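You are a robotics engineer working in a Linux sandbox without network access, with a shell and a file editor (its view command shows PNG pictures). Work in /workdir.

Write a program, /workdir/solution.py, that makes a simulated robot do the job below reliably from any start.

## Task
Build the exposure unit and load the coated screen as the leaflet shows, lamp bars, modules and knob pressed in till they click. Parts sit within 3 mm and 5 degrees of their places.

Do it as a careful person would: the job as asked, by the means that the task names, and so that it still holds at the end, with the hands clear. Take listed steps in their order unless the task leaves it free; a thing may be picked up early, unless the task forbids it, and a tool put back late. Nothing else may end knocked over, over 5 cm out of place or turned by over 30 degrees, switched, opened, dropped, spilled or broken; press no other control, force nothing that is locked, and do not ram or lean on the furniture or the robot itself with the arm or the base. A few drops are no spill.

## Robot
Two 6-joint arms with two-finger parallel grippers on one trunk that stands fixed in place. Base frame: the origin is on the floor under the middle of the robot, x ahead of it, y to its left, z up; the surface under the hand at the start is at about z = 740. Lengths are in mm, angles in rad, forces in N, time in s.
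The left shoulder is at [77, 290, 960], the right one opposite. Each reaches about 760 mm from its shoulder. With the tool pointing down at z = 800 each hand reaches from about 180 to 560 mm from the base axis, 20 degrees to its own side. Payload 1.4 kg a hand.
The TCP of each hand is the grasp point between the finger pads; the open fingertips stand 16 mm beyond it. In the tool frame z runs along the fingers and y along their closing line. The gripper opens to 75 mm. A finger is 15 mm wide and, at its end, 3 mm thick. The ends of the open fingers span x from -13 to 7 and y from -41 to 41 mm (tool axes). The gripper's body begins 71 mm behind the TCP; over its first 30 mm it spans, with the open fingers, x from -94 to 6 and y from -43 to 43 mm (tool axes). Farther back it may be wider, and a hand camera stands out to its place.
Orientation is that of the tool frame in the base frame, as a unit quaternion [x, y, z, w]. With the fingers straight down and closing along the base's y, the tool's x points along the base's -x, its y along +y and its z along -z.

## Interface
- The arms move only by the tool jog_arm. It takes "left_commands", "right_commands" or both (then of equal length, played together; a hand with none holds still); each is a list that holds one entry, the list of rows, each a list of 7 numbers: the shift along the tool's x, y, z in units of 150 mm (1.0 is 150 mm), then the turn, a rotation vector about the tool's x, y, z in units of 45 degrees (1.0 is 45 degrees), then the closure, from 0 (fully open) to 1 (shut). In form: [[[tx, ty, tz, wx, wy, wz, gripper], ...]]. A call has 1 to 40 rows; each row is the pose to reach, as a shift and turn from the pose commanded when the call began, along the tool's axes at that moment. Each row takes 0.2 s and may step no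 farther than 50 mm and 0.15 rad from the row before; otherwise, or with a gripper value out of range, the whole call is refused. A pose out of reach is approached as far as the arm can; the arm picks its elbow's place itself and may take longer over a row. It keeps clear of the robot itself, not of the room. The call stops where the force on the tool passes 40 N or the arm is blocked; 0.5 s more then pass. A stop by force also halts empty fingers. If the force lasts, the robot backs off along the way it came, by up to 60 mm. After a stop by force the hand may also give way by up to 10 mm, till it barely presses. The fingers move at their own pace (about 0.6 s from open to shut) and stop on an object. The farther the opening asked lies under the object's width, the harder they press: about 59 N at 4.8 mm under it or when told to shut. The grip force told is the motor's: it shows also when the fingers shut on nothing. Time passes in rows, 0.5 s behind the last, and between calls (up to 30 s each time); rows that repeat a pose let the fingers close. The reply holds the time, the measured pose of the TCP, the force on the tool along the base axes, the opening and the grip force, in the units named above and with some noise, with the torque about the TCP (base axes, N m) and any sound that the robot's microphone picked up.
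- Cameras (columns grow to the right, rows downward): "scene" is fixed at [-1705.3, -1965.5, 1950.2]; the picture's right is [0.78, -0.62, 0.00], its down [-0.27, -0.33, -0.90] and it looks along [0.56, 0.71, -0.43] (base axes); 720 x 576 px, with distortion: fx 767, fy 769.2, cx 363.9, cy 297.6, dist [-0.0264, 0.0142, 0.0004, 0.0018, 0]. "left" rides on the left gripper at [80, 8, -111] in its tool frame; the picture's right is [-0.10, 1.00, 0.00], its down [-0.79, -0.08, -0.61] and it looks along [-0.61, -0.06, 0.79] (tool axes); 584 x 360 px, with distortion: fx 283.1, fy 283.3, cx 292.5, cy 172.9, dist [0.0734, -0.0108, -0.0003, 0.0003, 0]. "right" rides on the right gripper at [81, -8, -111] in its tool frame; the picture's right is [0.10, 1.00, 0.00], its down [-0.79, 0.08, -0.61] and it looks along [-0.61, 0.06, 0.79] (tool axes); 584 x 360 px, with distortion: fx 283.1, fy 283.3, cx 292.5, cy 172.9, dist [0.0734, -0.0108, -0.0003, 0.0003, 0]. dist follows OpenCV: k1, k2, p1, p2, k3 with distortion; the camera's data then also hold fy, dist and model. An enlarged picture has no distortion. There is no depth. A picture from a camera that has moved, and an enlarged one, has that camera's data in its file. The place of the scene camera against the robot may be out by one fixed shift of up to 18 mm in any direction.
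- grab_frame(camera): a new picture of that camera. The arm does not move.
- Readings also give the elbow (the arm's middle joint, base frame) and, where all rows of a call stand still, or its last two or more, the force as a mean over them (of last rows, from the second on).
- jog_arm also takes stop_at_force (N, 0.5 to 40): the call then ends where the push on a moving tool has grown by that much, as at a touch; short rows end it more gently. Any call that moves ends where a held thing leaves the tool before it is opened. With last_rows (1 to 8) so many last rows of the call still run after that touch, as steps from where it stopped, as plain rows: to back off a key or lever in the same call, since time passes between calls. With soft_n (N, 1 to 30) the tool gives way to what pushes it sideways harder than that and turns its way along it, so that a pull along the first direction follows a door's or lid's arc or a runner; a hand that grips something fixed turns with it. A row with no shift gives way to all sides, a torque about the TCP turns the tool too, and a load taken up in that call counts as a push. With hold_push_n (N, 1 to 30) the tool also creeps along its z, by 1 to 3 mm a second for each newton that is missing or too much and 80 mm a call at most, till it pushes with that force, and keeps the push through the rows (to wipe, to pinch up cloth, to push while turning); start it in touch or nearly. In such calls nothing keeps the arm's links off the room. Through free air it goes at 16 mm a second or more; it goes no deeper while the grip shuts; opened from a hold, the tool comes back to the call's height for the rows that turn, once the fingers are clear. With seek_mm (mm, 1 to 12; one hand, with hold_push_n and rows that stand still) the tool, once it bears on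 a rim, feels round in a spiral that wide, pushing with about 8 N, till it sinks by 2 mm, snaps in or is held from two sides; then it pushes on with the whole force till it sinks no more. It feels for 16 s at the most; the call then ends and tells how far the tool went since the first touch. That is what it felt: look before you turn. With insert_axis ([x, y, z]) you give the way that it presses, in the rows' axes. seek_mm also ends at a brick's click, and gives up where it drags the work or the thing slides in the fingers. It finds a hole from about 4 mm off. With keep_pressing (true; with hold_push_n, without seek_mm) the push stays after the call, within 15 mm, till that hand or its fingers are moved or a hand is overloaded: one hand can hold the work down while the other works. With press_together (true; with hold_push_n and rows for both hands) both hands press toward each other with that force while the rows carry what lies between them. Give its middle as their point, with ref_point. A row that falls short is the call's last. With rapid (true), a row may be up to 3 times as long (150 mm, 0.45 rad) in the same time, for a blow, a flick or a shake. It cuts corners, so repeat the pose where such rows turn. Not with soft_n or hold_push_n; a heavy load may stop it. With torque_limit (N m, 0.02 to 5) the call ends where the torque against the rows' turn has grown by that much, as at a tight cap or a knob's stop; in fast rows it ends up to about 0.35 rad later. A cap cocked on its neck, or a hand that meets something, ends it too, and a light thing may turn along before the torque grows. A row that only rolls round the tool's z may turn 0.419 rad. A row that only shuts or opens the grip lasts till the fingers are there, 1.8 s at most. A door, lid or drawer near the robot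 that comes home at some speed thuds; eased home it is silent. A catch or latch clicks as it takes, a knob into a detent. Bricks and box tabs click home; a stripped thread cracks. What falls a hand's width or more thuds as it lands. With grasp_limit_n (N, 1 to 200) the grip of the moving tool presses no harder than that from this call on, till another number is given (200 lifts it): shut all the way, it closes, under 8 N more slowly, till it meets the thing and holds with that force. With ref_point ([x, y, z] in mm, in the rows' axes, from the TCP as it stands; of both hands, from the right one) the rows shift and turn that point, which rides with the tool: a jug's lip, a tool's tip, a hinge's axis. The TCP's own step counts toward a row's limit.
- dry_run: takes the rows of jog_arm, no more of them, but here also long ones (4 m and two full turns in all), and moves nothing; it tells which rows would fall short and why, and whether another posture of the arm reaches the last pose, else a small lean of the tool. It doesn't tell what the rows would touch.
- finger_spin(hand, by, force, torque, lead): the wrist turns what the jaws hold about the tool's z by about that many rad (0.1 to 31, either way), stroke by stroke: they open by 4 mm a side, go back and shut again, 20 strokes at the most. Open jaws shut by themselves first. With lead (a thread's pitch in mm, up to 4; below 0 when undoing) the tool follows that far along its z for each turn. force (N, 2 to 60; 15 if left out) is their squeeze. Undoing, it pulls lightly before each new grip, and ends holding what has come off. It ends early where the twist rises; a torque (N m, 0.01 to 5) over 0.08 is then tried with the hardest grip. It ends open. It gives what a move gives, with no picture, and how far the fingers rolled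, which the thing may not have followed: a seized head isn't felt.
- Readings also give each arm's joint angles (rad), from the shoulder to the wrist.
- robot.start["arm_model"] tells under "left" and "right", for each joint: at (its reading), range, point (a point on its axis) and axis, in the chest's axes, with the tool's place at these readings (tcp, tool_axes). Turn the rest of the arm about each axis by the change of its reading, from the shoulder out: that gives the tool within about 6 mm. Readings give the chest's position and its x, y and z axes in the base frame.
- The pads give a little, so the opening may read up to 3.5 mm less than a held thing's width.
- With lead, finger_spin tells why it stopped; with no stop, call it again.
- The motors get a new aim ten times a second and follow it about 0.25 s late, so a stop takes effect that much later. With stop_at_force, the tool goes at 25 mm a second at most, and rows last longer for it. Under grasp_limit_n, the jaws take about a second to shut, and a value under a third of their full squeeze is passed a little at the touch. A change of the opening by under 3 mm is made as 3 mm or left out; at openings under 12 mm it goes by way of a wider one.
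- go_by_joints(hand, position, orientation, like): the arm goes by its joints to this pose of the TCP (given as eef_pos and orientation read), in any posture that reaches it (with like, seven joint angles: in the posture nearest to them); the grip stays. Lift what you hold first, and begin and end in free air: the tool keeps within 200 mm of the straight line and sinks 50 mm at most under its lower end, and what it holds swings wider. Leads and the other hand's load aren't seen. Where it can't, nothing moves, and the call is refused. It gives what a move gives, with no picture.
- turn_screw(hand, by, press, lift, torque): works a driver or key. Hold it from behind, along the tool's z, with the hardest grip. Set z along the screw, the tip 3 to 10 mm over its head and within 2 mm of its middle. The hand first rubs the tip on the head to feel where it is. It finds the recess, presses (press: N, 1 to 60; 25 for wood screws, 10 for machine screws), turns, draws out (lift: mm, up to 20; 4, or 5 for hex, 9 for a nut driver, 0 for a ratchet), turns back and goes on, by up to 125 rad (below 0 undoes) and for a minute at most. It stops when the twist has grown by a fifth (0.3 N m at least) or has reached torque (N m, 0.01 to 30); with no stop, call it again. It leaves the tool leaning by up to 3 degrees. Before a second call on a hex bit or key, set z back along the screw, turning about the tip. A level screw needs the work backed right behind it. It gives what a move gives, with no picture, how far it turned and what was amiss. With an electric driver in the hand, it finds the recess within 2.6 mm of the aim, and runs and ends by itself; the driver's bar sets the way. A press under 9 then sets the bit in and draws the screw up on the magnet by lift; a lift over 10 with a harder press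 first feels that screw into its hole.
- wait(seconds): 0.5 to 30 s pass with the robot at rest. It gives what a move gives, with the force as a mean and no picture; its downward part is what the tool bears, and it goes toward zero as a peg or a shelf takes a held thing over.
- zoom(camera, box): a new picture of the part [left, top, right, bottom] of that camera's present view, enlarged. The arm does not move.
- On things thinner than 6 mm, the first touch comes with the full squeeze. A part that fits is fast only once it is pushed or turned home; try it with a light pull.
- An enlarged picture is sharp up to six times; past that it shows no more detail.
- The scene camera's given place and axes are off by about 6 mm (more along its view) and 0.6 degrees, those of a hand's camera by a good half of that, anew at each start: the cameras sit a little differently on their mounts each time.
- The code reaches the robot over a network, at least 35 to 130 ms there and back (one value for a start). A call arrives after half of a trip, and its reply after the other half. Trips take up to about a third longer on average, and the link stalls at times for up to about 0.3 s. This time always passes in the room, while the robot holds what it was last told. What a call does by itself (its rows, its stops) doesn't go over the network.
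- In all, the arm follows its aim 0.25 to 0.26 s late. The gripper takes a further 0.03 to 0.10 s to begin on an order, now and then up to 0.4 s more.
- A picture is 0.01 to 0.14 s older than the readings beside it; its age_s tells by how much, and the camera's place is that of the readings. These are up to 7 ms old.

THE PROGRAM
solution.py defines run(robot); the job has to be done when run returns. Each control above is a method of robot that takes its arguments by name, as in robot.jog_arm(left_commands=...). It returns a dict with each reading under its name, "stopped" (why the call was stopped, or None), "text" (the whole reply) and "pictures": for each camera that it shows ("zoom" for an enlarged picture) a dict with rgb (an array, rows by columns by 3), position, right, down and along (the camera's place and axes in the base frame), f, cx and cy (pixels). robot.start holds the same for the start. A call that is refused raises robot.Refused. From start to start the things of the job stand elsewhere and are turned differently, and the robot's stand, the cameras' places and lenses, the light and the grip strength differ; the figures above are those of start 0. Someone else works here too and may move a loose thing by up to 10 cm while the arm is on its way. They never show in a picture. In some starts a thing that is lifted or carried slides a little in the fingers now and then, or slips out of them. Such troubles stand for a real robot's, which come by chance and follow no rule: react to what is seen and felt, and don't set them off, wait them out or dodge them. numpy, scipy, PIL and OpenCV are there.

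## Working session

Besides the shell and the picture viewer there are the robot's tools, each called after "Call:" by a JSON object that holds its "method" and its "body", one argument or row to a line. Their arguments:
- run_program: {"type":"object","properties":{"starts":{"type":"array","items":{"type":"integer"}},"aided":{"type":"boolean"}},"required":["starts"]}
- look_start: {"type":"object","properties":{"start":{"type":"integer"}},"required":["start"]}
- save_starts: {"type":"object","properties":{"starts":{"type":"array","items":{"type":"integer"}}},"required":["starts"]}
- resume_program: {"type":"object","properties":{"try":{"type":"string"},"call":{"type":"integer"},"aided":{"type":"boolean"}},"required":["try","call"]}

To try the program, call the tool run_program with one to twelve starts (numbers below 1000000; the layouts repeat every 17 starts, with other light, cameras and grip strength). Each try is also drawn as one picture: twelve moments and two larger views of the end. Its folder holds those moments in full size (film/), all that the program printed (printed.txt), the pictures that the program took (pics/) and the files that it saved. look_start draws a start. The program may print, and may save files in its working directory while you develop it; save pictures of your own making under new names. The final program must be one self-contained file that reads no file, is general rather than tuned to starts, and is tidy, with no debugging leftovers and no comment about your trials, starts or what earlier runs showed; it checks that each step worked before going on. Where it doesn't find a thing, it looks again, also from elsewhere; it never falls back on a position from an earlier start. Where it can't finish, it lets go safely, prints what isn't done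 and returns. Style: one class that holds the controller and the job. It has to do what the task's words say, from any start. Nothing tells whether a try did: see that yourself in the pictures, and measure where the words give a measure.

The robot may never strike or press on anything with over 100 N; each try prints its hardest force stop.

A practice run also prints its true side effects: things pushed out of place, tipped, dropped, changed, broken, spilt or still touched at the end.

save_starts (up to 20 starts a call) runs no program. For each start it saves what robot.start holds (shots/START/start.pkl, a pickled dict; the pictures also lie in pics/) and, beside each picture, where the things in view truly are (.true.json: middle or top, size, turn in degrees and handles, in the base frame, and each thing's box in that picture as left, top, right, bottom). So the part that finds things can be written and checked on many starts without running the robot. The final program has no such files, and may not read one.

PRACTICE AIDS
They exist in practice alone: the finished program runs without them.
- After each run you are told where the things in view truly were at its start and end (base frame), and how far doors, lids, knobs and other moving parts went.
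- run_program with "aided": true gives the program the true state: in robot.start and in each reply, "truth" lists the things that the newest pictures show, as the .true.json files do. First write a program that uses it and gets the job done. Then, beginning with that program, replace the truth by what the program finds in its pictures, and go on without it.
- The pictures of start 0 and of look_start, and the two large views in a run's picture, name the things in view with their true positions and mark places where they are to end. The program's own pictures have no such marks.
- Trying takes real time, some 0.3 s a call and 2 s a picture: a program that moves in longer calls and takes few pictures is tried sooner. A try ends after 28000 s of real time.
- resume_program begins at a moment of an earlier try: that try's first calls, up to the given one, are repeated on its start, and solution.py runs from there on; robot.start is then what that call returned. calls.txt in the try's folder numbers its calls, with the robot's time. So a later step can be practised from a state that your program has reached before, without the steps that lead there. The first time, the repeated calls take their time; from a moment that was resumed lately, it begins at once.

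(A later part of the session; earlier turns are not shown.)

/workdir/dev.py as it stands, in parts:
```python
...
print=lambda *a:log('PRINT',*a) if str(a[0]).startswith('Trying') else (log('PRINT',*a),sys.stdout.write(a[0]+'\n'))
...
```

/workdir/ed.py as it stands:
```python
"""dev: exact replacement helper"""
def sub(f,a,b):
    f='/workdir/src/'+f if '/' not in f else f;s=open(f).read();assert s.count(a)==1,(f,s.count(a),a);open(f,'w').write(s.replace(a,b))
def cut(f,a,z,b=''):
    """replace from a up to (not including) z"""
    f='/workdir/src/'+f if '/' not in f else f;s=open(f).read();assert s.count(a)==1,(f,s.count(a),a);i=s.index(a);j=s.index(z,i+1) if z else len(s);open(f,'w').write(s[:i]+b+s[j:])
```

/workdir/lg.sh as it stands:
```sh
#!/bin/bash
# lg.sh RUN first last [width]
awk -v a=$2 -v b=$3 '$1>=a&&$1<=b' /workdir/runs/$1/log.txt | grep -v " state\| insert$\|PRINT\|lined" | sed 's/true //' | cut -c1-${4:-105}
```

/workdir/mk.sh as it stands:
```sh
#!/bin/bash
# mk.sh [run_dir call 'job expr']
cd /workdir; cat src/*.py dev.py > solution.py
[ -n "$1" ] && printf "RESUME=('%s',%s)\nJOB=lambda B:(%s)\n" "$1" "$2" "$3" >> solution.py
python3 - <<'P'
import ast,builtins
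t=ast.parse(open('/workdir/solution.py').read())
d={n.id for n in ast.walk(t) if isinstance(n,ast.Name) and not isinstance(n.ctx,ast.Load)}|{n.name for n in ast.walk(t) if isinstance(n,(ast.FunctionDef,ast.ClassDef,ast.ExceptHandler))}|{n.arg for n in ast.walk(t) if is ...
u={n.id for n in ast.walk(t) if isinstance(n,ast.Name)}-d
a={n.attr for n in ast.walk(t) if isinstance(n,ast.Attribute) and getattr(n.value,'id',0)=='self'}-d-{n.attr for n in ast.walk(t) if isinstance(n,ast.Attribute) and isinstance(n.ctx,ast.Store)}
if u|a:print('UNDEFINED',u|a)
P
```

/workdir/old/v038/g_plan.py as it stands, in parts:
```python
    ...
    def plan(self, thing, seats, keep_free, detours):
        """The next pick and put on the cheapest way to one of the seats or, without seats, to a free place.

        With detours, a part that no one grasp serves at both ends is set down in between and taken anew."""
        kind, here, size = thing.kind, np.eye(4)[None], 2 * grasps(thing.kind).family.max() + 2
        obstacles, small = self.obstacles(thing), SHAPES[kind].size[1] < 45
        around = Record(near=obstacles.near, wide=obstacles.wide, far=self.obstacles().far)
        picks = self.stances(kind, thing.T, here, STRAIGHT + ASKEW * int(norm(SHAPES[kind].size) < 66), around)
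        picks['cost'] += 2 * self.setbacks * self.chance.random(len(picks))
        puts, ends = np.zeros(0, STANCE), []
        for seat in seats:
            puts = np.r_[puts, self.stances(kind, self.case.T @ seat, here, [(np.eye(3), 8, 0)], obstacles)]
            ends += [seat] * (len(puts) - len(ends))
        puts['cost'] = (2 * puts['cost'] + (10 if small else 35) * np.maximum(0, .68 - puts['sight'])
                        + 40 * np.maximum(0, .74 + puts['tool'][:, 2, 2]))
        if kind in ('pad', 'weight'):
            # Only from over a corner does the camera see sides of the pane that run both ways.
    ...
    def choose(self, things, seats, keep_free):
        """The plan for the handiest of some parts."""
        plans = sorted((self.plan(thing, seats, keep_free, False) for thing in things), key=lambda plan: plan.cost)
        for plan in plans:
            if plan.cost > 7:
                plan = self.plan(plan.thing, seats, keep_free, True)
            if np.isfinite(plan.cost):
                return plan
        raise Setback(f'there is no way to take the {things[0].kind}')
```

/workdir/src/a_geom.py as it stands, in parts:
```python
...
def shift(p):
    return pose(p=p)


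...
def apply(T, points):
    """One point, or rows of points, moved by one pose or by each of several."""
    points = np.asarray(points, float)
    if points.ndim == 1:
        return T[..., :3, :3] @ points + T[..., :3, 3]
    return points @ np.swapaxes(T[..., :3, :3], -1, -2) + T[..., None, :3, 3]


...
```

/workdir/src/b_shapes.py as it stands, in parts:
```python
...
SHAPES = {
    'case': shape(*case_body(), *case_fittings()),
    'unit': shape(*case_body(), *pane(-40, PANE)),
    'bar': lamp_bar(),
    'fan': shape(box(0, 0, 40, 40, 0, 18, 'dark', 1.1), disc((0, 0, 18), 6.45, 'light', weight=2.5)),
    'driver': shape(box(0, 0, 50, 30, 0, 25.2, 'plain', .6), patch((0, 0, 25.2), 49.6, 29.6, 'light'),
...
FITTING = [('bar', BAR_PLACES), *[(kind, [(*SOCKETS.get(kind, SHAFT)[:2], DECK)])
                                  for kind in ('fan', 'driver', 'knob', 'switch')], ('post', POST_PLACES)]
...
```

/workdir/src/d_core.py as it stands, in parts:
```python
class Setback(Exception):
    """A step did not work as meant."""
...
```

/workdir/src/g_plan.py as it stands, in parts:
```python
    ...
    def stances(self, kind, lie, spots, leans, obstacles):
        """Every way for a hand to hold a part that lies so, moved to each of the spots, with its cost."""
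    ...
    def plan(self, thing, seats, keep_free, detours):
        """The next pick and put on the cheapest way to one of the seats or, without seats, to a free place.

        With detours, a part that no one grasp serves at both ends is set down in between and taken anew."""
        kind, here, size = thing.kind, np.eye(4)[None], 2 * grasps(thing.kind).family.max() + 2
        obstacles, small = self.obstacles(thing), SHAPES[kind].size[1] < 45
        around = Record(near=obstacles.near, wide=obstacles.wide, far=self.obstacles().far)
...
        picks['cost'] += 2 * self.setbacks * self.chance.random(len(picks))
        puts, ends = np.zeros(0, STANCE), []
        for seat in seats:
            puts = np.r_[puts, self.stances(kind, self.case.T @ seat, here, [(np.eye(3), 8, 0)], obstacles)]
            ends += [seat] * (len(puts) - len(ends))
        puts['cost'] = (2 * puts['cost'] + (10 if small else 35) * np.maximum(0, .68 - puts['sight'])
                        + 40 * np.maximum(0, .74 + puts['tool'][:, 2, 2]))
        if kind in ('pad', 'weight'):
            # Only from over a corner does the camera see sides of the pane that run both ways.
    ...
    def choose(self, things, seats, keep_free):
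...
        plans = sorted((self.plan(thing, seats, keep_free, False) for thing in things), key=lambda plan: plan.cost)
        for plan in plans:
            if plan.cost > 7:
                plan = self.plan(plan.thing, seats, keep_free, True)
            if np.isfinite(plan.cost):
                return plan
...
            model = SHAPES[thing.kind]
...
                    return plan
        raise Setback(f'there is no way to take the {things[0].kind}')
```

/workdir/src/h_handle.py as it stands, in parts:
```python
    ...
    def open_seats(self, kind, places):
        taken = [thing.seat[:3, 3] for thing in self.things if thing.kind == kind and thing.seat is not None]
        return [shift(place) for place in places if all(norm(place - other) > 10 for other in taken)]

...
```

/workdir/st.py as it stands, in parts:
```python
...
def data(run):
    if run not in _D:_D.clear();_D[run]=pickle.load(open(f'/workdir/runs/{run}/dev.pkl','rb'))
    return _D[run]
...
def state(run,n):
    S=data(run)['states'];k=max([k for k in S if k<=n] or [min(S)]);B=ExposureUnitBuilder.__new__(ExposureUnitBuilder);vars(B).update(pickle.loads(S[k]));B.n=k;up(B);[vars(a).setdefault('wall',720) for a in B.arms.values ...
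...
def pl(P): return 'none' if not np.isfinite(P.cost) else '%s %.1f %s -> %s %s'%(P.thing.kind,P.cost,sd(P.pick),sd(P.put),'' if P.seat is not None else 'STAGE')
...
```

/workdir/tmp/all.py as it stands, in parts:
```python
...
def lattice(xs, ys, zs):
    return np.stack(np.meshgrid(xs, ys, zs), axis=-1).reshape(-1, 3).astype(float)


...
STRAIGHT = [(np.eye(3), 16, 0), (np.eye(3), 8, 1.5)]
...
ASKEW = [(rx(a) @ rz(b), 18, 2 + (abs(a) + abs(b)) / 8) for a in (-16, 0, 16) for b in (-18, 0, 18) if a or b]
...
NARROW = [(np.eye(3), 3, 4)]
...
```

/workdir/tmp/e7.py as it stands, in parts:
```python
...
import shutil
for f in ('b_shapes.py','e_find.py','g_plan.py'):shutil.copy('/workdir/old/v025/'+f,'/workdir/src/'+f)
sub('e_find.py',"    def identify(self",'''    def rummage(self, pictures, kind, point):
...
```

```bash
cd /workdir; python3 - <<'P'
from ed import *
sub('g_plan.py','''        """The plan for the handiest of some parts."""
''','''        """The plan for the handiest of some parts or, if none of them can be taken, for clearing away what crowds them."""
''')
sub('g_plan.py','''        raise Setback(f'there is no way to take the {things[0].kind}')''','''        for thing in things:
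            model = SHAPES[thing.kind]
            outline = apply(thing.T, model.edges['point'])[:, None, :2]
            room = [(model, shift(aside) @ thing.T) for aside in lattice(*[np.arange(-45, 46, 15)] * 2, [0])]
            gaps = [(norm(outline - apply(other.T, SHAPES[other.kind].edges['point'])[:, :2], axis=2).min(), other)
                    for other in self.things if other.seat is None and other is not thing]
            for gap, other in sorted(gaps, key=lambda entry: entry[0]):
                if gap < 40 and np.isfinite((plan := self.plan(other, (), [*keep_free, *room], True)).cost):
                    return plan
        raise Setback(f'there is no way to take the {things[0].kind}')''')
sub('g_plan.py','''        picks = self.stances(kind, thing.T, here, STRAIGHT + ASKEW * int(norm(SHAPES[kind].size) < 66), around)
''','''        leans = STRAIGHT + ASKEW * int(norm(SHAPES[kind].size) < 66) + NARROW * (self.setbacks > 4)
        picks = self.stances(kind, thing.T, here, leans, around)
''')
P
./lg.sh 040_start130 358 1000 200 | head -40
python3 - <<'P'
from st import *
import time,glob
print(glob.glob('runs/040*'))
run=glob.glob('runs/040*')[0].split('/')[1]
print(sorted(data(run)['states']))
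B=state(run,10000);B.setbacks=1
bars=[t for t in B.things if t.kind=='bar' and t.seat is None]
t=time.time();P=B.choose(bars,B.open_seats(*FITTING[0]),());print(pl(P),time.time()-t)
P
```

```text
358 plan bar 6.6 r@[517 -155 769] tilt7 ask0 m16 -> r@[413 -126 768] tilt7 ask0 m16 STAGE
363 refit bar 0.95 n206 [-0.7 0.6 0.3 -0.2 0.6 0.4]
363 correct [0.1 0.9 -0.2 -0 0.8 0.3]
369 SETBACK in grip something is in the way to the bar
372 case [382.1 103 740] y-86.8 T0.0 [384 108 759] y-87 T0
372 find_again
379 inspect pad 0.00 [596.3 -143 780.1] y93.2 T0.2 [583 -182 780] y-86 T0
391 inspect pad 0.99 [579.6 -189.2 781.3] y93.4 T0.1 [583 -182 780] y-86 T0
391 find_again
397 inspect bar 0.92 [516.6 -153.8 757.5] y93.3 T0.2 [520 -149 757] y-87 T0
397 SETBACK in choose there is no way to take the bar
401 case [381.2 102.3 740] y-86.9 T0.0 [384 108 759] y-87 T0
401 find_again
408 inspect bar 0.94 [517 -153.2 757.4] y93.3 T0.1 [520 -149 757] y-87 T0
408 SETBACK in choose there is no way to take the bar
411 case [382.4 102.5 740] y-86.8 T0.0 [384 108 759] y-87 T0
411 find_again
418 inspect bar 0.94 [516.9 -154.7 757.7] y93.3 T0.1 [520 -149 757] y-87 T0
418 SETBACK in choose there is no way to take the bar
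421 case [382.1 103.8 740] y-86.9 T0.0 [384 108 759] y-87 T0
421 find_again
428 inspect bar 0.94 [516.1 -152.8 758.2] y93.1 T0.1 [520 -149 757] y-87 T0
428 SETBACK in choose there is no way to take the bar
431 case [383.1 102.7 740] y-86.9 T0.0 [384 108 759] y-87 T0
431 find_again
438 inspect bar 0.94 [516.4 -153.6 757.4] y93.3 T0.2 [520 -149 757] y-87 T0
438 SETBACK in choose there is no way to take the bar
441 case [381.4 103 740] y-86.9 T0.0 [384 108 759] y-87 T0
441 find_again
448 inspect bar 0.92 [516.8 -154 757.2] y93.4 T0.1 [520 -149 757] y-87 T0
448 SETBACK in choose there is no way to take the bar
451 case [381.9 102.9 740] y-86.9 T0.0 [384 108 759] y-87 T0
451 find_again
458 inspect bar 0.93 [516.6 -153.8 757.5] y93.4 T0.1 [520 -149 757] y-87 T0
458 SETBACK in choose there is no way to take the bar
461 case [381.6 102.6 740] y-86.9 T0.0 [384 108 759] y-87 T0
461 find_again
468 inspect bar 0.94 [516.8 -153.1 757.6] y93.3 T0.1 [520 -149 757] y-87 T0
468 SETBACK in choose there is no way to take the bar
471 case [381.9 103.2 740] y-86.8 T0.0 [384 108 759] y-87 T0
['runs/040_start130']
[358, 397, 408, 418, 428, 438, 448, 458, 468, 478]
pad 4.9 r@[ 579 -191  807] t15 ask0 m16 -> r@[ 388 -172  806] t14 ask0 m16 STAGE 1.1795310974121094
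```

```bash
cd /workdir; ./mk.sh 038_start130 358 "B.install(FITTING[:1])"
```

```text
(no output)
```

Call:
{"method": "resume_program", "body": {
  "try": "038_start130",
  "call": 358,
  "aided": true
}}

```text
start 130: the program ran to its end; ended at 817 s after 117 calls; force stops 0; side effects: none; picture: runs/041_start130/film.png
truly, at the start (base frame, mm): exposure unit case middle [567.0, 105.0, 759.0], turned -88.0 degrees; corner post middle [453.0, 320.0, 780.0], turned -74.0 degrees; corner post middle [393.0, 269.0, 771.0], turned -54.0 degrees; corner post middle [334.0, 417.0, 780.0], turned 66.0 degrees; corner post middle [338.0, 372.0, 780.0], turned 92.0 degrees; framed glass pane middle [602.0, 517.0, 755.0], turned 44.0 degrees; coated screen middle [378.0, 533.0, 758.0], turned 97.0 degrees; pressure pad middle [605.0, -144.0, 780.0], turned -87.0 degrees; ring weight middle [575.0, -330.0, 759.0], turned 76.0 degrees; lamp bar middle [520.0, -149.0, 757.0], turned -87.0 degrees; lamp bar middle [340.0, -58.0, 754.0], turned -90.0 degrees; lamp bar middle [432.0, -154.0, 757.0], turned -87.0 degrees; lamp bar middle [388.0, -157.0, 757.0], turned -87.0 degrees; lamp driver middle [328.0, -321.0, 764.0], turned -167.0 degrees; cooling fan middle [497.0, -282.0, 758.0], turned 3.0 degrees; switch module middle [468.0, -330.0, 760.0], turned 58.0 degrees
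truly, at the end (base frame, mm): exposure unit case middle [384.0, 108.0, 759.0], turned -87.0 degrees; corner post middle [453.0, 320.0, 780.0], turned -74.0 degrees; corner post middle [393.0, 269.0, 771.0], turned -54.0 degrees; corner post middle [334.0, 417.0, 780.0], turned 66.0 degrees; corner post middle [338.0, 372.0, 780.0], turned 92.0 degrees; framed glass pane middle [602.0, 517.0, 755.0], turned 44.0 degrees; coated screen middle [378.0, 533.0, 758.0], turned 97.0 degrees; pressure pad middle [392.0, -205.0, 780.0], turned -90.0 degrees; ring weight middle [576.0, -330.0, 759.0], turned 76.0 degrees; lamp bar middle [435.0, 152.0, 760.0], turned -87.0 degrees; lamp bar middle [327.0, 145.0, 760.0], turned -86.0 degrees; lamp bar middle [363.0, 147.0, 760.0], turned -86.0 degrees; lamp bar middle [399.0, 149.0, 760.0], turned 93.0 degrees; lamp driver middle [328.0, -321.0, 764.0], turned -167.0 degrees; cooling fan middle [497.0, -282.0, 758.0], turned 3.0 degrees; switch module middle [468.0, -330.0, 760.0], turned 58.0 degrees
```

```bash
cd /workdir; ./mk.sh; mkdir -p old/v042; cp src/*.py old/v042/; cat ov.sh
```

```text
#!/bin/bash
# ov.sh NNN : setbacks and final stack per start
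cd /workdir; grep -H "PRINT Trying\|heard: [^s]" runs/$1_*/log.txt | sed 's/runs.[0-9]*_start//;s/.log.txt//;s/PRINT Trying again, as //;s/; the commanded.*//;s/was stopped (stopped in row [0-9]* ([a-z]* hand)://' | cut -c1-110
for d in runs/$1_*; do echo ${d:14} snaps $(grep -c "heard: snap" $d/log.txt) presses $(grep -c " bear -9 " $d/log.txt) stacks $(grep -c " stack " $d/log.txt) $(grep " stack " $d/log.txt | tail -1 | sed 's/.* stack //;s/[a-z]* \[/[/g'); done
```

Call:
{"method": "run_program", "body": {
  "starts": [158,175,164,151,153,155,156,157,159,162,161,154],
  "aided": true
}}

```text
start 158: the program ran to its end; ended at 1654 s after 1038 calls; force stops 0; side effects: none; picture: runs/042_start158/film.png
truly, at the start (base frame, mm): exposure unit case middle [530.0, 210.0, 759.0], turned -89.0 degrees; corner post middle [546.0, 413.0, 780.0], turned -19.0 degrees; corner post middle [670.0, 360.0, 771.0], turned 53.0 degrees; corner post middle [385.0, 362.0, 771.0], turned -106.0 degrees; corner post middle [454.0, 469.0, 780.0], turned 171.0 degrees; framed glass pane middle [650.0, 562.0, 755.0], turned -172.0 degrees; coated screen middle [377.0, 588.0, 758.0], turned -109.0 degrees; pressure pad middle [617.0, -39.0, 780.0], turned -92.0 degrees; ring weight middle [644.0, -224.0, 759.0], turned 135.0 degrees; lamp bar middle [297.0, -177.0, 747.0], turned -88.0 degrees; lamp bar middle [513.0, -14.0, 757.0], turned 62.0 degrees; lamp bar middle [444.0, -31.0, 757.0], turned -92.0 degrees; lamp bar middle [340.0, -10.0, 757.0], turned -144.0 degrees; lamp driver middle [674.0, -151.0, 763.0], turned 8.0 degrees; cooling fan middle [407.0, -218.0, 756.0], turned -78.0 degrees; switch module middle [560.0, -160.0, 760.0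], turned -21.0 degrees
truly, at the end (base frame, mm): exposure unit case middle [506.0, 214.0, 759.0], turned -90.0 degrees; corner post middle [433.0, 340.0, 783.0], turned -13.0 degrees; corner post middle [577.0, 169.0, 783.0], turned -11.0 degrees; corner post middle [575.0, 341.0, 783.0], turned 124.0 degrees; corner post middle [435.0, 168.0, 783.0], turned -150.0 degrees; framed glass pane middle [506.0, 255.0, 813.0], turned -90.0 degrees; coated screen middle [504.0, 254.0, 819.0], turned -90.0 degrees; pressure pad middle [505.0, 255.0, 843.0], turned 90.0 degrees; ring weight middle [504.0, 255.0, 845.0], turned 152.0 degrees; lamp bar middle [523.0, 255.0, 760.0], turned -89.0 degrees; lamp bar middle [487.0, 254.0, 760.0], turned -90.0 degrees; lamp bar middle [451.0, 254.0, 760.0], turned 91.0 degrees; lamp driver middle [574.0, 115.0, 781.0], turned 91.0 degrees; cooling fan middle [518.0, 115.0, 775.0], turned 90.0 degrees; switch module middle [444.0, 132.0, 778.0], turned 90.0 degrees; timer knob middle [445.0, 92.0, 776.0], turned -119.0 degrees
The unit is built and the screen is loaded.

start 175: the program ran to its end; ended at 2857 s after 1715 calls; force stops 0; side effects: uv screen on the floor; picture: runs/042_start175/film.png
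truly, at the start (base frame, mm): exposure unit case middle [530.0, 210.0, 759.0], turned -89.0 degrees; corner post middle [546.0, 413.0, 780.0], turned -19.0 degrees; corner post middle [670.0, 360.0, 771.0], turned 53.0 degrees; corner post middle [385.0, 362.0, 771.0], turned -106.0 degrees; corner post middle [454.0, 469.0, 780.0], turned 171.0 degrees; framed glass pane middle [650.0, 562.0, 755.0], turned -172.0 degrees; coated screen middle [377.0, 588.0, 758.0], turned -109.0 degrees; pressure pad middle [617.0, -39.0, 780.0], turned -92.0 degrees; ring weight middle [644.0, -224.0, 759.0], turned 135.0 degrees; lamp bar middle [297.0, -177.0, 747.0], turned -88.0 degrees; lamp bar middle [513.0, -14.0, 757.0], turned 62.0 degrees; lamp bar middle [444.0, -31.0, 757.0], turned -92.0 degrees; lamp bar middle [340.0, -10.0, 757.0], turned -144.0 degrees; lamp driver middle [674.0, -151.0, 763.0], turned 8.0 degrees; cooling fan middle [407.0, -218.0, 756.0], turned -78.0 degrees; switch module middle [560.0, -160.0, 760.0], turned -21.0 degrees
truly, at the end (base frame, mm): exposure unit case middle [509.0, 211.0, 759.0], turned -93.0 degrees; corner post middle [588.0, 333.0, 784.0], turned -172.0 degrees; corner post middle [577.0, 161.0, 783.0], turned -25.0 degrees; corner post middle [446.0, 341.0, 783.0], turned -15.0 degrees; corner post middle [436.0, 169.0, 784.0], turned 25.0 degrees; framed glass pane middle [511.0, 252.0, 813.0], turned -93.0 degrees; coated screen middle [273.0, 461.0, 9.0], turned 96.0 degrees; pressure pad middle [617.0, -39.0, 780.0], turned -92.0 degrees; ring weight middle [644.0, -224.0, 759.0], turned 136.0 degrees; lamp bar middle [530.0, 250.0, 760.0], turned -93.0 degrees; lamp bar middle [566.0, 248.0, 760.0], turned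 -93.0 degrees; lamp bar middle [494.0, 252.0, 760.0], turned -93.0 degrees; lamp bar middle [458.0, 254.0, 760.0], turned 87.0 degrees; lamp driver middle [572.0, 107.0, 781.0], turned 86.0 degrees; cooling fan middle [516.0, 111.0, 775.0], turned 86.0 degrees; switch module middle [443.0, 133.0, 778.0], turned 87.0 degrees
Giving up.
Not in place: 1 x screen, 1 x pad, 1 x weight

start 164: the program ran to its end; ended at 1630 s after 997 calls; force stops 0; side effects: none; picture: runs/042_start164/film.png
truly, at the start (base frame, mm): exposure unit case middle [567.0, 105.0, 759.0], turned -88.0 degrees; corner post middle [453.0, 320.0, 780.0], turned -74.0 degrees; corner post middle [393.0, 269.0, 771.0], turned -54.0 degrees; corner post middle [334.0, 417.0, 780.0], turned 66.0 degrees; corner post middle [338.0, 372.0, 780.0], turned 92.0 degrees; framed glass pane middle [602.0, 517.0, 755.0], turned 44.0 degrees; coated screen middle [378.0, 533.0, 758.0], turned 97.0 degrees; pressure pad middle [605.0, -144.0, 780.0], turned -87.0 degrees; ring weight middle [575.0, -330.0, 759.0], turned 76.0 degrees; lamp bar middle [520.0, -149.0, 757.0], turned -87.0 degrees; lamp bar middle [340.0, -58.0, 754.0], turned -90.0 degrees; lamp bar middle [432.0, -154.0, 757.0], turned -87.0 degrees; lamp bar middle [388.0, -157.0, 757.0], turned -87.0 degrees; lamp driver middle [328.0, -321.0, 764.0], turned -167.0 degrees; cooling fan middle [497.0, -282.0, 758.0], turned 3.0 degrees; switch module middle [468.0, -330.0, 760.0], turned 58.0 degrees
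truly, at the end (base frame, mm): exposure unit case middle [540.0, 105.0, 759.0], turned -86.0 degrees; corner post middle [472.0, 54.0, 783.0], turned -55.0 degrees; corner post middle [603.0, 235.0, 783.0], turned -52.0 degrees; corner post middle [614.0, 63.0, 783.0], turned -52.0 degrees; corner post middle [461.0, 226.0, 783.0], turned 83.0 degrees; framed glass pane middle [538.0, 144.0, 813.0], turned -86.0 degrees; coated screen middle [538.0, 146.0, 819.0], turned -86.0 degrees; pressure pad middle [538.0, 145.0, 843.0], turned -86.0 degrees; ring weight middle [538.0, 146.0, 845.0], turned 110.0 degrees; lamp bar middle [591.0, 148.0, 760.0], turned -86.0 degrees; lamp bar middle [555.0, 146.0, 760.0], turned 94.0 degrees; lamp bar middle [520.0, 144.0, 760.0], turned -86.0 degrees; lamp bar middle [484.0, 141.0, 760.0], turned -86.0 degrees; lamp driver middle [614.0, 9.0, 781.0], turned -86.0 degrees; cooling fan middle [558.0, 6.0, 775.0], turned 4.0 degrees; switch module middle [484.0, 19.0, 778.0], turned 4.0 degrees
The unit is built and the screen is loaded.

start 151: the program ran to its end; ended at 1693 s after 1055 calls; force stops 0; side effects: none; picture: runs/042_start151/film.png
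truly, at the start (base frame, mm): exposure unit case middle [488.0, 47.0, 759.0], turned 90.0 degrees; corner post middle [319.0, 213.0, 771.0], turned 151.0 degrees; corner post middle [525.0, 238.0, 780.0], turned -114.0 degrees; corner post middle [491.0, 288.0, 780.0], turned -56.0 degrees; corner post middle [425.0, 294.0, 780.0], turned -31.0 degrees; framed glass pane middle [582.0, 428.0, 755.0], turned 132.0 degrees; coated screen middle [353.0, 408.0, 758.0], turned -94.0 degrees; pressure pad middle [567.0, -191.0, 780.0], turned -87.0 degrees; ring weight middle [637.0, -306.0, 758.0], turned -31.0 degrees; lamp bar middle [482.0, -195.0, 757.0], turned -87.0 degrees; lamp bar middle [420.0, -220.0, 757.0], turned 54.0 degrees; lamp bar middle [301.0, -139.0, 757.0], turned 110.0 degrees; lamp bar middle [350.0, -201.0, 757.0], turned -87.0 degrees; lamp driver middle [508.0, -297.0, 764.0], turned 22.0 degrees; cooling fan middle [388.0, -308.0, 758.0], turned -168.0 degrees; switch module middle [293.0, -321.0, 760.0], turned -96.0 degrees
truly, at the end (base frame, mm): exposure unit case middle [465.0, 43.0, 759.0], turned 90.0 degrees; corner post middle [535.0, -83.0, 783.0], turned -103.0 degrees; corner post middle [393.0, -82.0, 783.0], turned -30.0 degrees; corner post middle [394.0, 90.0, 783.0], turned -111.0 degrees; corner post middle [536.0, 89.0, 783.0], turned -90.0 degrees; framed glass pane middle [466.0, 5.0, 813.0], turned 90.0 degrees; coated screen middle [465.0, 5.0, 819.0], turned 90.0 degrees; pressure pad middle [464.0, 5.0, 843.0], turned 90.0 degrees; ring weight middle [465.0, 4.0, 845.0], turned -110.0 degrees; lamp bar middle [519.0, 3.0, 760.0], turned -90.0 degrees; lamp bar middle [483.0, 3.0, 760.0], turned 90.0 degrees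; lamp bar middle [411.0, 3.0, 760.0], turned -90.0 degrees; lamp bar middle [447.0, 3.0, 760.0], turned -90.0 degrees; lamp driver middle [397.0, 143.0, 781.0], turned 90.0 degrees; cooling fan middle [453.0, 143.0, 775.0], turned 0.0 degrees; switch module middle [527.0, 125.0, 778.0], turned -180.0 degrees
The unit is built and the screen is loaded.

start 153: the program ran to its end; ended at 1579 s after 969 calls; force stops 0; side effects: none; picture: runs/042_start153/film.png
truly, at the start (base frame, mm): exposure unit case middle [464.0, 43.0, 759.0], turned -92.0 degrees; corner post middle [509.0, 194.0, 767.0], turned 175.0 degrees; corner post middle [381.0, 253.0, 780.0], turned -90.0 degrees; corner post middle [298.0, 181.0, 748.0], turned -171.0 degrees; corner post middle [290.0, 234.0, 780.0], turned -90.0 degrees; framed glass pane middle [592.0, 409.0, 755.0], turned -39.0 degrees; coated screen middle [349.0, 394.0, 758.0], turned -135.0 degrees; pressure pad middle [570.0, -190.0, 780.0], turned -90.0 degrees; ring weight middle [418.0, -314.0, 760.0], turned -16.0 degrees; lamp bar middle [485.0, -190.0, 757.0], turned -90.0 degrees; lamp bar middle [441.0, -190.0, 757.0], turned -90.0 degrees; lamp bar middle [397.0, -190.0, 757.0], turned -90.0 degrees; lamp bar middle [302.0, -247.0, 757.0], turned 179.0 degrees; lamp driver middle [637.0, -384.0, 758.0], turned -149.0 degrees; cooling fan middle [266.0, -359.0, 756.0], turned -161.0 degrees; switch module middle [520.0, -347.0, 760.0], turned -56.0 degrees
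truly, at the end (base frame, mm): exposure unit case middle [437.0, 49.0, 759.0], turned -91.0 degrees; corner post middle [368.0, 176.0, 783.0], turned 167.0 degrees; corner post middle [366.0, 5.0, 783.0], turned 81.0 degrees; corner post middle [507.0, 2.0, 783.0], turned 63.0 degrees; corner post middle [510.0, 174.0, 783.0], turned 89.0 degrees; framed glass pane middle [439.0, 90.0, 813.0], turned -91.0 degrees; coated screen middle [439.0, 90.0, 819.0], turned 90.0 degrees; pressure pad middle [438.0, 90.0, 843.0], turned -91.0 degrees; ring weight middle [438.0, 90.0, 845.0], turned -22.0 degrees; lamp bar middle [492.0, 88.0, 760.0], turned -91.0 degrees; lamp bar middle [420.0, 90.0, 760.0], turned -91.0 degrees; lamp bar middle [384.0, 90.0, 760.0], turned -91.0 degrees; lamp bar middle [456.0, 89.0, 760.0], turned -91.0 degrees; lamp driver middle [504.0, -52.0, 781.0], turned 90.0 degrees; cooling fan middle [448.0, -51.0, 775.0], turned -1.0 degrees; switch module middle [374.0, -32.0, 778.0], turned -1.0 degrees
The unit is built and the screen is loaded.

start 155: the program ran to its end; ended at 1675 s after 1004 calls; force stops 0; side effects: none; picture: runs/042_start155/film.png
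truly, at the start (base frame, mm): exposure unit case middle [490.0, 104.0, 759.0], turned -89.0 degrees; corner post middle [311.0, 461.0, 771.0], turned 98.0 degrees; corner post middle [453.0, 388.0, 780.0], turned -59.0 degrees; corner post middle [343.0, 234.0, 748.0], turned 0.0 degrees; corner post middle [499.0, 310.0, 780.0], turned -92.0 degrees; framed glass pane middle [626.0, 487.0, 755.0], turned 155.0 degrees; coated screen middle [419.0, 506.0, 758.0], turned 90.0 degrees; pressure pad middle [610.0, -150.0, 780.0], turned -84.0 degrees; ring weight middle [687.0, -323.0, 758.0], turned -16.0 degrees; lamp bar middle [526.0, -159.0, 757.0], turned -84.0 degrees; lamp bar middle [482.0, -163.0, 757.0], turned -84.0 degrees; lamp bar middle [335.0, -79.0, 754.0], turned -60.0 degrees; lamp bar middle [356.0, -218.0, 757.0], turned -8.0 degrees; lamp driver middle [554.0, -324.0, 764.0], turned -25.0 degrees; cooling fan middle [474.0, -294.0, 758.0], turned -84.0 degrees; switch module middle [376.0, -327.0, 760.0], turned -176.0 degrees
truly, at the end (base frame, mm): exposure unit case middle [466.0, 103.0, 759.0], turned -89.0 degrees; corner post middle [535.0, 231.0, 783.0], turned -21.0 degrees; corner post middle [392.0, 228.0, 783.0], turned -153.0 degrees; corner post middle [537.0, 59.0, 783.0], turned -124.0 degrees; corner post middle [395.0, 56.0, 783.0], turned -40.0 degrees; framed glass pane middle [465.0, 145.0, 813.0], turned 91.0 degrees; coated screen middle [466.0, 143.0, 819.0], turned -89.0 degrees; pressure pad middle [465.0, 143.0, 843.0], turned 92.0 degrees; ring weight middle [464.0, 143.0, 845.0], turned -137.0 degrees; lamp bar middle [483.0, 144.0, 760.0], turned -89.0 degrees; lamp bar middle [447.0, 143.0, 760.0], turned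 -89.0 degrees; lamp bar middle [519.0, 144.0, 760.0], turned 91.0 degrees; lamp bar middle [411.0, 143.0, 760.0], turned 91.0 degrees; lamp driver middle [535.0, 4.0, 781.0], turned -89.0 degrees; cooling fan middle [479.0, 4.0, 775.0], turned 1.0 degrees; switch module middle [405.0, 21.0, 778.0], turned 91.0 degrees
The unit is built and the screen is loaded.

start 156: the program ran to its end; ended at 1319 s after 812 calls; force stops 0; side effects: none; picture: runs/042_start156/film.png
truly, at the start (base frame, mm): exposure unit case middle [482.0, 48.0, 759.0], turned -94.0 degrees; corner post middle [387.0, 280.0, 780.0], turned 60.0 degrees; corner post middle [436.0, 266.0, 780.0], turned -89.0 degrees; corner post middle [314.0, 384.0, 771.0], turned -28.0 degrees; corner post middle [316.0, 233.0, 771.0], turned 72.0 degrees; framed glass pane middle [587.0, 412.0, 755.0], turned -79.0 degrees; coated screen middle [408.0, 393.0, 758.0], turned -89.0 degrees; pressure pad middle [623.0, -194.0, 780.0], turned -89.0 degrees; ring weight middle [658.0, -320.0, 760.0], turned -12.0 degrees; lamp bar middle [538.0, -196.0, 757.0], turned -89.0 degrees; lamp bar middle [338.0, -146.0, 757.0], turned 103.0 degrees; lamp bar middle [450.0, -198.0, 757.0], turned -89.0 degrees; lamp bar middle [406.0, -198.0, 757.0], turned -89.0 degrees; lamp driver middle [337.0, -379.0, 764.0], turned -176.0 degrees; cooling fan middle [481.0, -293.0, 758.0], turned -179.0 degrees; switch module middle [554.0, -330.0, 760.0], turned -94.0 degrees
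truly, at the end (base frame, mm): exposure unit case middle [458.0, 52.0, 759.0], turned -93.0 degrees; corner post middle [526.0, 2.0, 783.0], turned -156.0 degrees; corner post middle [536.0, 174.0, 783.0], turned 81.0 degrees; corner post middle [384.0, 10.0, 783.0], turned -105.0 degrees; corner post middle [394.0, 182.0, 783.0], turned 10.0 degrees; framed glass pane middle [461.0, 91.0, 813.0], turned -93.0 degrees; coated screen middle [461.0, 91.0, 819.0], turned 87.0 degrees; pressure pad middle [461.0, 89.0, 843.0], turned 87.0 degrees; ring weight middle [461.0, 90.0, 845.0], turned 157.0 degrees; lamp bar middle [514.0, 89.0, 760.0], turned -93.0 degrees; lamp bar middle [406.0, 95.0, 760.0], turned -93.0 degrees; lamp bar middle [442.0, 93.0, 760.0], turned -93.0 degrees; lamp bar middle [478.0, 91.0, 760.0], turned -93.0 degrees; cooling fan middle [464.0, -49.0, 775.0], turned -2.0 degrees; switch module middle [391.0, -27.0, 778.0], turned -3.0 degrees; timer knob middle [389.0, -67.0, 776.0], turned 4.0 degrees
The unit is built and the screen is loaded.

start 157: the program ran to its end; ended at 1431 s after 945 calls; force stops 0; side effects: none; picture: runs/042_start157/film.png
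truly, at the start (base frame, mm): exposure unit case middle [450.0, 50.0, 759.0], turned -90.0 degrees; corner post middle [486.0, 290.0, 780.0], turned -39.0 degrees; corner post middle [302.0, 214.0, 771.0], turned 21.0 degrees; corner post middle [558.0, 318.0, 780.0], turned 60.0 degrees; corner post middle [393.0, 247.0, 780.0], turned -155.0 degrees; framed glass pane middle [570.0, 450.0, 755.0], turned 83.0 degrees; coated screen middle [333.0, 453.0, 758.0], turned 101.0 degrees; pressure pad middle [577.0, -174.0, 780.0], turned 83.0 degrees; ring weight middle [533.0, -330.0, 760.0], turned 11.0 degrees; lamp bar middle [479.0, -192.0, 757.0], turned -90.0 degrees; lamp bar middle [435.0, -192.0, 757.0], turned -90.0 degrees; lamp bar middle [391.0, -193.0, 757.0], turned -90.0 degrees; lamp bar middle [310.0, -154.0, 757.0], turned -180.0 degrees; lamp driver middle [311.0, -382.0, 762.0], turned -49.0 degrees; cooling fan middle [430.0, -385.0, 755.0], turned 68.0 degrees; switch module middle [368.0, -286.0, 760.0], turned 35.0 degrees
truly, at the end (base frame, mm): exposure unit case middle [423.0, 57.0, 759.0], turned -89.0 degrees; corner post middle [491.0, 185.0, 783.0], turned -10.0 degrees; corner post middle [494.0, 12.0, 783.0], turned -27.0 degrees; corner post middle [349.0, 182.0, 783.0], turned 171.0 degrees; corner post middle [353.0, 10.0, 783.0], turned 141.0 degrees; framed glass pane middle [423.0, 98.0, 813.0], turned 91.0 degrees; coated screen middle [423.0, 97.0, 819.0], turned -89.0 degrees; pressure pad middle [421.0, 97.0, 843.0], turned 91.0 degrees; ring weight middle [422.0, 98.0, 845.0], turned -176.0 degrees; lamp bar middle [440.0, 98.0, 760.0], turned -89.0 degrees; lamp bar middle [368.0, 96.0, 760.0], turned -89.0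 degrees; lamp bar middle [476.0, 98.0, 760.0], turned -89.0 degrees; lamp bar middle [404.0, 97.0, 760.0], turned -89.0 degrees; lamp driver middle [493.0, -41.0, 781.0], turned 92.0 degrees; cooling fan middle [437.0, -43.0, 775.0], turned -179.0 degrees; switch module middle [362.0, -26.0, 778.0], turned 91.0 degrees
The unit is built and the screen is loaded.

start 159: the program ran to its end; ended at 1467 s after 940 calls; force stops 0; side effects: none; picture: runs/042_start159/film.png
truly, at the start (base frame, mm): exposure unit case middle [531.0, -1.0, 759.0], turned -90.0 degrees; corner post middle [561.0, 147.0, 770.0], turned -128.0 degrees; corner post middle [311.0, 226.0, 771.0], turned -44.0 degrees; corner post middle [310.0, 342.0, 771.0], turned 170.0 degrees; corner post middle [517.0, 146.0, 770.0], turned -13.0 degrees; framed glass pane middle [590.0, 295.0, 755.0], turned -90.0 degrees; coated screen middle [405.0, 330.0, 758.0], turned -90.0 degrees; pressure pad middle [614.0, -263.0, 780.0], turned -94.0 degrees; ring weight middle [592.0, -413.0, 760.0], turned -150.0 degrees; lamp bar middle [332.0, -176.0, 757.0], turned 118.0 degrees; lamp bar middle [482.0, -280.0, 757.0], turned 74.0 degrees; lamp bar middle [534.0, -271.0, 757.0], turned -103.0 degrees; lamp bar middle [407.0, -282.0, 757.0], turned -98.0 degrees; lamp driver middle [526.0, -388.0, 764.0], turned -94.0 degrees; cooling fan middle [466.0, -402.0, 758.0], turned 93.0 degrees; switch module middle [361.0, -406.0, 760.0], turned 112.0 degrees
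truly, at the end (base frame, mm): exposure unit case middle [502.0, 7.0, 759.0], turned -90.0 degrees; corner post middle [431.0, -39.0, 783.0], turned -2.0 degrees; corner post middle [573.0, 133.0, 783.0], turned -11.0 degrees; corner post middle [431.0, 133.0, 783.0], turned -10.0 degrees; corner post middle [572.0, -39.0, 783.0], turned -34.0 degrees; framed glass pane middle [502.0, 47.0, 813.0], turned -90.0 degrees; coated screen middle [503.0, 48.0, 819.0], turned -91.0 degrees; pressure pad middle [502.0, 47.0, 843.0], turned -90.0 degrees; ring weight middle [502.0, 48.0, 845.0], turned -91.0 degrees; lamp bar middle [520.0, 47.0, 760.0], turned -90.0 degrees; lamp bar middle [484.0, 47.0, 760.0], turned 90.0 degrees; lamp bar middle [556.0, 47.0, 760.0], turned 90.0 degrees; lamp bar middle [448.0, 47.0, 760.0], turned -90.0 degrees; lamp driver middle [570.0, -93.0, 781.0], turned 90.0 degrees; cooling fan middle [514.0, -93.0, 775.0], turned 0.0 degrees; switch module middle [440.0, -75.0, 778.0], turned -180.0 degrees
The unit is built and the screen is loaded.

start 162: the program ran to its end; ended at 1908 s after 1183 calls; force stops 0; side effects: none; picture: runs/042_start162/film.png
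truly, at the start (base frame, mm): exposure unit case middle [509.0, 236.0, 759.0], turned 0.0 degrees; corner post middle [634.0, 416.0, 780.0], turned 71.0 degrees; corner post middle [594.0, 378.0, 780.0], turned -70.0 degrees; corner post middle [334.0, 266.0, 771.0], turned -17.0 degrees; corner post middle [409.0, 344.0, 767.0], turned -125.0 degrees; framed glass pane middle [617.0, 578.0, 755.0], turned -41.0 degrees; coated screen middle [378.0, 532.0, 758.0], turned -116.0 degrees; pressure pad middle [617.0, -51.0, 780.0], turned -89.0 degrees; ring weight middle [622.0, -223.0, 760.0], turned 101.0 degrees; lamp bar middle [532.0, -54.0, 757.0], turned -89.0 degrees; lamp bar middle [490.0, -65.0, 757.0], turned 85.0 degrees; lamp bar middle [444.0, -56.0, 757.0], turned -89.0 degrees; lamp bar middle [400.0, -57.0, 757.0], turned -89.0 degrees; lamp driver middle [460.0, -166.0, 764.0], turned 147.0 degrees; cooling fan middle [330.0, -22.0, 758.0], turned 13.0 degrees; switch module middle [443.0, -231.0, 760.0], turned 138.0 degrees
truly, at the end (base frame, mm): exposure unit case middle [484.0, 233.0, 759.0], turned 0.0 degrees; corner post middle [529.0, 162.0, 783.0], turned -90.0 degrees; corner post middle [530.0, 304.0, 783.0], turned 107.0 degrees; corner post middle [358.0, 305.0, 783.0], turned -126.0 degrees; corner post middle [357.0, 163.0, 783.0], turned 54.0 degrees; framed glass pane middle [445.0, 234.0, 813.0], turned 180.0 degrees; coated screen middle [445.0, 235.0, 819.0], turned 180.0 degrees; pressure pad middle [444.0, 235.0, 843.0], turned -180.0 degrees; ring weight middle [443.0, 234.0, 845.0], turned -73.0 degrees; lamp bar middle [444.0, 287.0, 760.0], turned 179.0 degrees; lamp bar middle [444.0, 251.0, 760.0], turned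 0.0 degrees; lamp bar middle [444.0, 215.0, 760.0], turned 0.0 degrees; lamp bar middle [444.0, 179.0, 760.0], turned 0.0 degrees; lamp driver middle [584.0, 301.0, 781.0], turned -180.0 degrees; cooling fan middle [584.0, 245.0, 775.0], turned 89.0 degrees; switch module middle [566.0, 171.0, 778.0], turned 90.0 degrees
The unit is built and the screen is loaded.

start 161: the program ran to its end; ended at 1701 s after 1022 calls; force stops 0; side effects: none; picture: runs/042_start161/film.png
truly, at the start (base frame, mm): exposure unit case middle [500.0, 50.0, 759.0], turned -90.0 degrees; corner post middle [349.0, 205.0, 771.0], turned 64.0 degrees; corner post middle [386.0, 268.0, 780.0], turned -143.0 degrees; corner post middle [461.0, 211.0, 771.0], turned 88.0 degrees; corner post middle [563.0, 290.0, 780.0], turned 106.0 degrees; framed glass pane middle [606.0, 419.0, 755.0], turned -15.0 degrees; coated screen middle [397.0, 435.0, 758.0], turned 72.0 degrees; pressure pad middle [621.0, -219.0, 780.0], turned -93.0 degrees; ring weight middle [387.0, -366.0, 760.0], turned -171.0 degrees; lamp bar middle [537.0, -215.0, 757.0], turned -93.0 degrees; lamp bar middle [493.0, -213.0, 757.0], turned -93.0 degrees; lamp bar middle [449.0, -211.0, 757.0], turned -93.0 degrees; lamp bar middle [341.0, -194.0, 757.0], turned -89.0 degrees; lamp driver middle [401.0, -240.0, 764.0], turned -103.0 degrees; cooling fan middle [662.0, -371.0, 758.0], turned -147.0 degrees; switch module middle [517.0, -350.0, 760.0], turned -155.0 degrees
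truly, at the end (base frame, mm): exposure unit case middle [472.0, 56.0, 759.0], turned -92.0 degrees; corner post middle [548.0, 179.0, 783.0], turned -130.0 degrees; corner post middle [406.0, 184.0, 783.0], turned 161.0 degrees; corner post middle [400.0, 12.0, 783.0], turned 37.0 degrees; corner post middle [541.0, 7.0, 783.0], turned -71.0 degrees; framed glass pane middle [475.0, 95.0, 813.0], turned -92.0 degrees; coated screen middle [475.0, 96.0, 819.0], turned -92.0 degrees; pressure pad middle [475.0, 94.0, 843.0], turned -92.0 degrees; ring weight middle [475.0, 95.0, 845.0], turned 123.0 degrees; lamp bar middle [528.0, 94.0, 760.0], turned -92.0 degrees; lamp bar middle [492.0, 95.0, 760.0], turned -92.0 degrees; lamp bar middle [456.0, 96.0, 760.0], turned -92.0 degrees; lamp bar middle [420.0, 98.0, 760.0], turned -92.0 degrees; lamp driver middle [537.0, -47.0, 781.0], turned -92.0 degrees; cooling fan middle [481.0, -45.0, 775.0], turned -2.0 degrees; switch module middle [408.0, -24.0, 779.0], turned -92.0 degrees
The unit is built and the screen is loaded.

start 154: the program ran to its end; ended at 1590 s after 970 calls; force stops 0; side effects: none; picture: runs/042_start154/film.png
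truly, at the start (base frame, mm): exposure unit case middle [533.0, 40.0, 759.0], turned -92.0 degrees; corner post middle [368.0, 211.0, 771.0], turned -28.0 degrees; corner post middle [290.0, 237.0, 780.0], turned -17.0 degrees; corner post middle [482.0, 241.0, 780.0], turned 17.0 degrees; corner post middle [415.0, 195.0, 748.0], turned 6.0 degrees; framed glass pane middle [552.0, 382.0, 755.0], turned 7.0 degrees; coated screen middle [363.0, 396.0, 758.0], turned -84.0 degrees; pressure pad middle [570.0, -190.0, 780.0], turned -90.0 degrees; ring weight middle [624.0, -380.0, 757.0], turned -143.0 degrees; lamp bar middle [485.0, -190.0, 757.0], turned -90.0 degrees; lamp bar middle [319.0, -135.0, 757.0], turned -32.0 degrees; lamp bar middle [369.0, -311.0, 757.0], turned 180.0 degrees; lamp bar middle [422.0, -398.0, 747.0], turned -10.0 degrees; lamp driver middle [498.0, -306.0, 764.0], turned 47.0 degrees; cooling fan middle [343.0, -261.0, 758.0], turned -174.0 degrees; switch module middle [445.0, -191.0, 760.0], turned -173.0 degrees
truly, at the end (base frame, mm): exposure unit case middle [511.0, 40.0, 759.0], turned -91.0 degrees; corner post middle [439.0, -4.0, 783.0], turned -82.0 degrees; corner post middle [584.0, 165.0, 783.0], turned -79.0 degrees; corner post middle [442.0, 167.0, 783.0], turned -123.0 degrees; corner post middle [581.0, -7.0, 783.0], turned -135.0 degrees; framed glass pane middle [512.0, 81.0, 813.0], turned -91.0 degrees; coated screen middle [512.0, 80.0, 819.0], turned 89.0 degrees; pressure pad middle [511.0, 80.0, 843.0], turned -91.0 degrees; ring weight middle [512.0, 80.0, 845.0], turned -101.0 degrees; lamp bar middle [529.0, 80.0, 760.0], turned -91.0 degrees; lamp bar middle [457.0, 81.0, 760.0], turned 89.0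 degrees; lamp bar middle [493.0, 80.0, 760.0], turned -91.0 degrees; lamp driver middle [577.0, -61.0, 781.0], turned 89.0 degrees; cooling fan middle [521.0, -60.0, 775.0], turned -91.0 degrees; switch module middle [447.0, -41.0, 778.0], turned -1.0 degrees; timer knob middle [446.0, -81.0, 776.0], turned -91.0 degrees
The unit is built and the screen is loaded.
```

```bash
cd /workdir; ./ov.sh 042 | cut -c1-150; grep -n "plan screen" runs/042_start175/log.txt | head
```

```text
151:219 the bar is no longer where it was.
151:918 the pad does not sit in its place.
153:456 the right arm  the held thing left the tool
154:252 the left arm was stopped (out of reach).
154:881 the right arm  the held thing left the tool
157:250 the bar is no longer where it was.
157:812 the right arm  the held thing left the tool
158:322 the bar is no longer where it was.
159:297 the bar is no longer where it was.
159:328 the right arm  the held thing left the tool
161:215 the case is no longer where it was.
161:392 the fingers did not get the fan.
161:422 the right arm does not reach.
162:234 the post is no longer where it was.
162:539 >> ['heard: pop']
164:220 the bar is no longer where it was.
164:733 the left arm  the arm was blocked
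175:340 the case is no longer where it was.
175:557 the left arm was stopped (out of reach).
175:1021 the left arm  the held thing left the tool
175:1078 >> ['heard: thud', 'stopped in row 8 (left hand): the held thing left the tool
175:1078 the left arm  the held thing left the tool
175:1226 a screen is not to be found.
175:1290 a screen is not to be found.
175:1354 a screen is not to be found.
175:1412 a screen is not to be found.
175:1470 a screen is not to be found.
175:1528 a screen is not to be found.
175:1598 a screen is not to be found.
175:1656 a screen is not to be found.
175:1714 a screen is not to be found.
151 snaps 8 presses 8 stacks 6 [1 -0.5] [2 -0.] [0.7 0.3] [2 1.] [0.5 -0.3 0] [1 -0.] 1.00
153 snaps 8 presses 9 stacks 4 [-0.1 0.5] [-1 1.3] [-0.6 0.1] [-1 0.3] [-0.5 0.6 0] [-1 0.3] 0.78
154 snaps 8 presses 8 stacks 3 [0.2 0.7] [-0 0.3] [0.3 0.2] [0 -0.7] [0.4 1.3 0] [-0 0.3] 1.00
155 snaps 8 presses 8 stacks 4 [0.4 0.5] [0 0.7] [0.2 -0.5] [-0 -0.3] [0.5 -0.9 0] [-0 -1.3] 0.98
156 snaps 8 presses 9 stacks 3 [-0.4 1] [0.9 1] [1.6 0.7] [2.9 1.1] [0.4 0.8 0] [1.9 1] 0.98
157 snaps 8 presses 9 stacks 3 [0.2 0.5] [0 0.7] [-0.1 -1] [-0 -1.3] [-1 -0.6 0] [-1 -0.3] 0.98
158 snaps 8 presses 10 stacks 3 [0.5 -0.5] [0 -2.] [-1 0.6] [-1 -1.] [-0.8 0.2 0] [-1 -2.] 1.00
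159 snaps 8 presses 8 stacks 3 [-1.1 0.5] [-1 1.] [0 -0.] [0 0.] [-0.7 0.1 0] [-1 0.] 0.98
161 snaps 8 presses 9 stacks 3 [-0.4 0.7] [-0.1 1.6] [1.3 0.3] [1.9 1.7] [0.2 0.1 0] [0.9 1.6] 0.98
162 snaps 9 presses 13 stacks 3 [0.9 0.1] [1 2.] [-0.4 -0.6] [0 2.] [-0.7 -0.8 0] [-1 1.] 0.97
164 snaps 8 presses 9 stacks 3 [-0.9 -0.3] [-1 0.9] [0.1 -0.3] [-0 0.8] [-1.1 0.1 0] [-1 0.9] 0.99
175 snaps 8 presses 8 stacks 0
405:1067 plan screen 1.0 l@[301 578 778] tilt7 ask0 m16 -> l@[446 225 838] tilt7 ask0 m8
```

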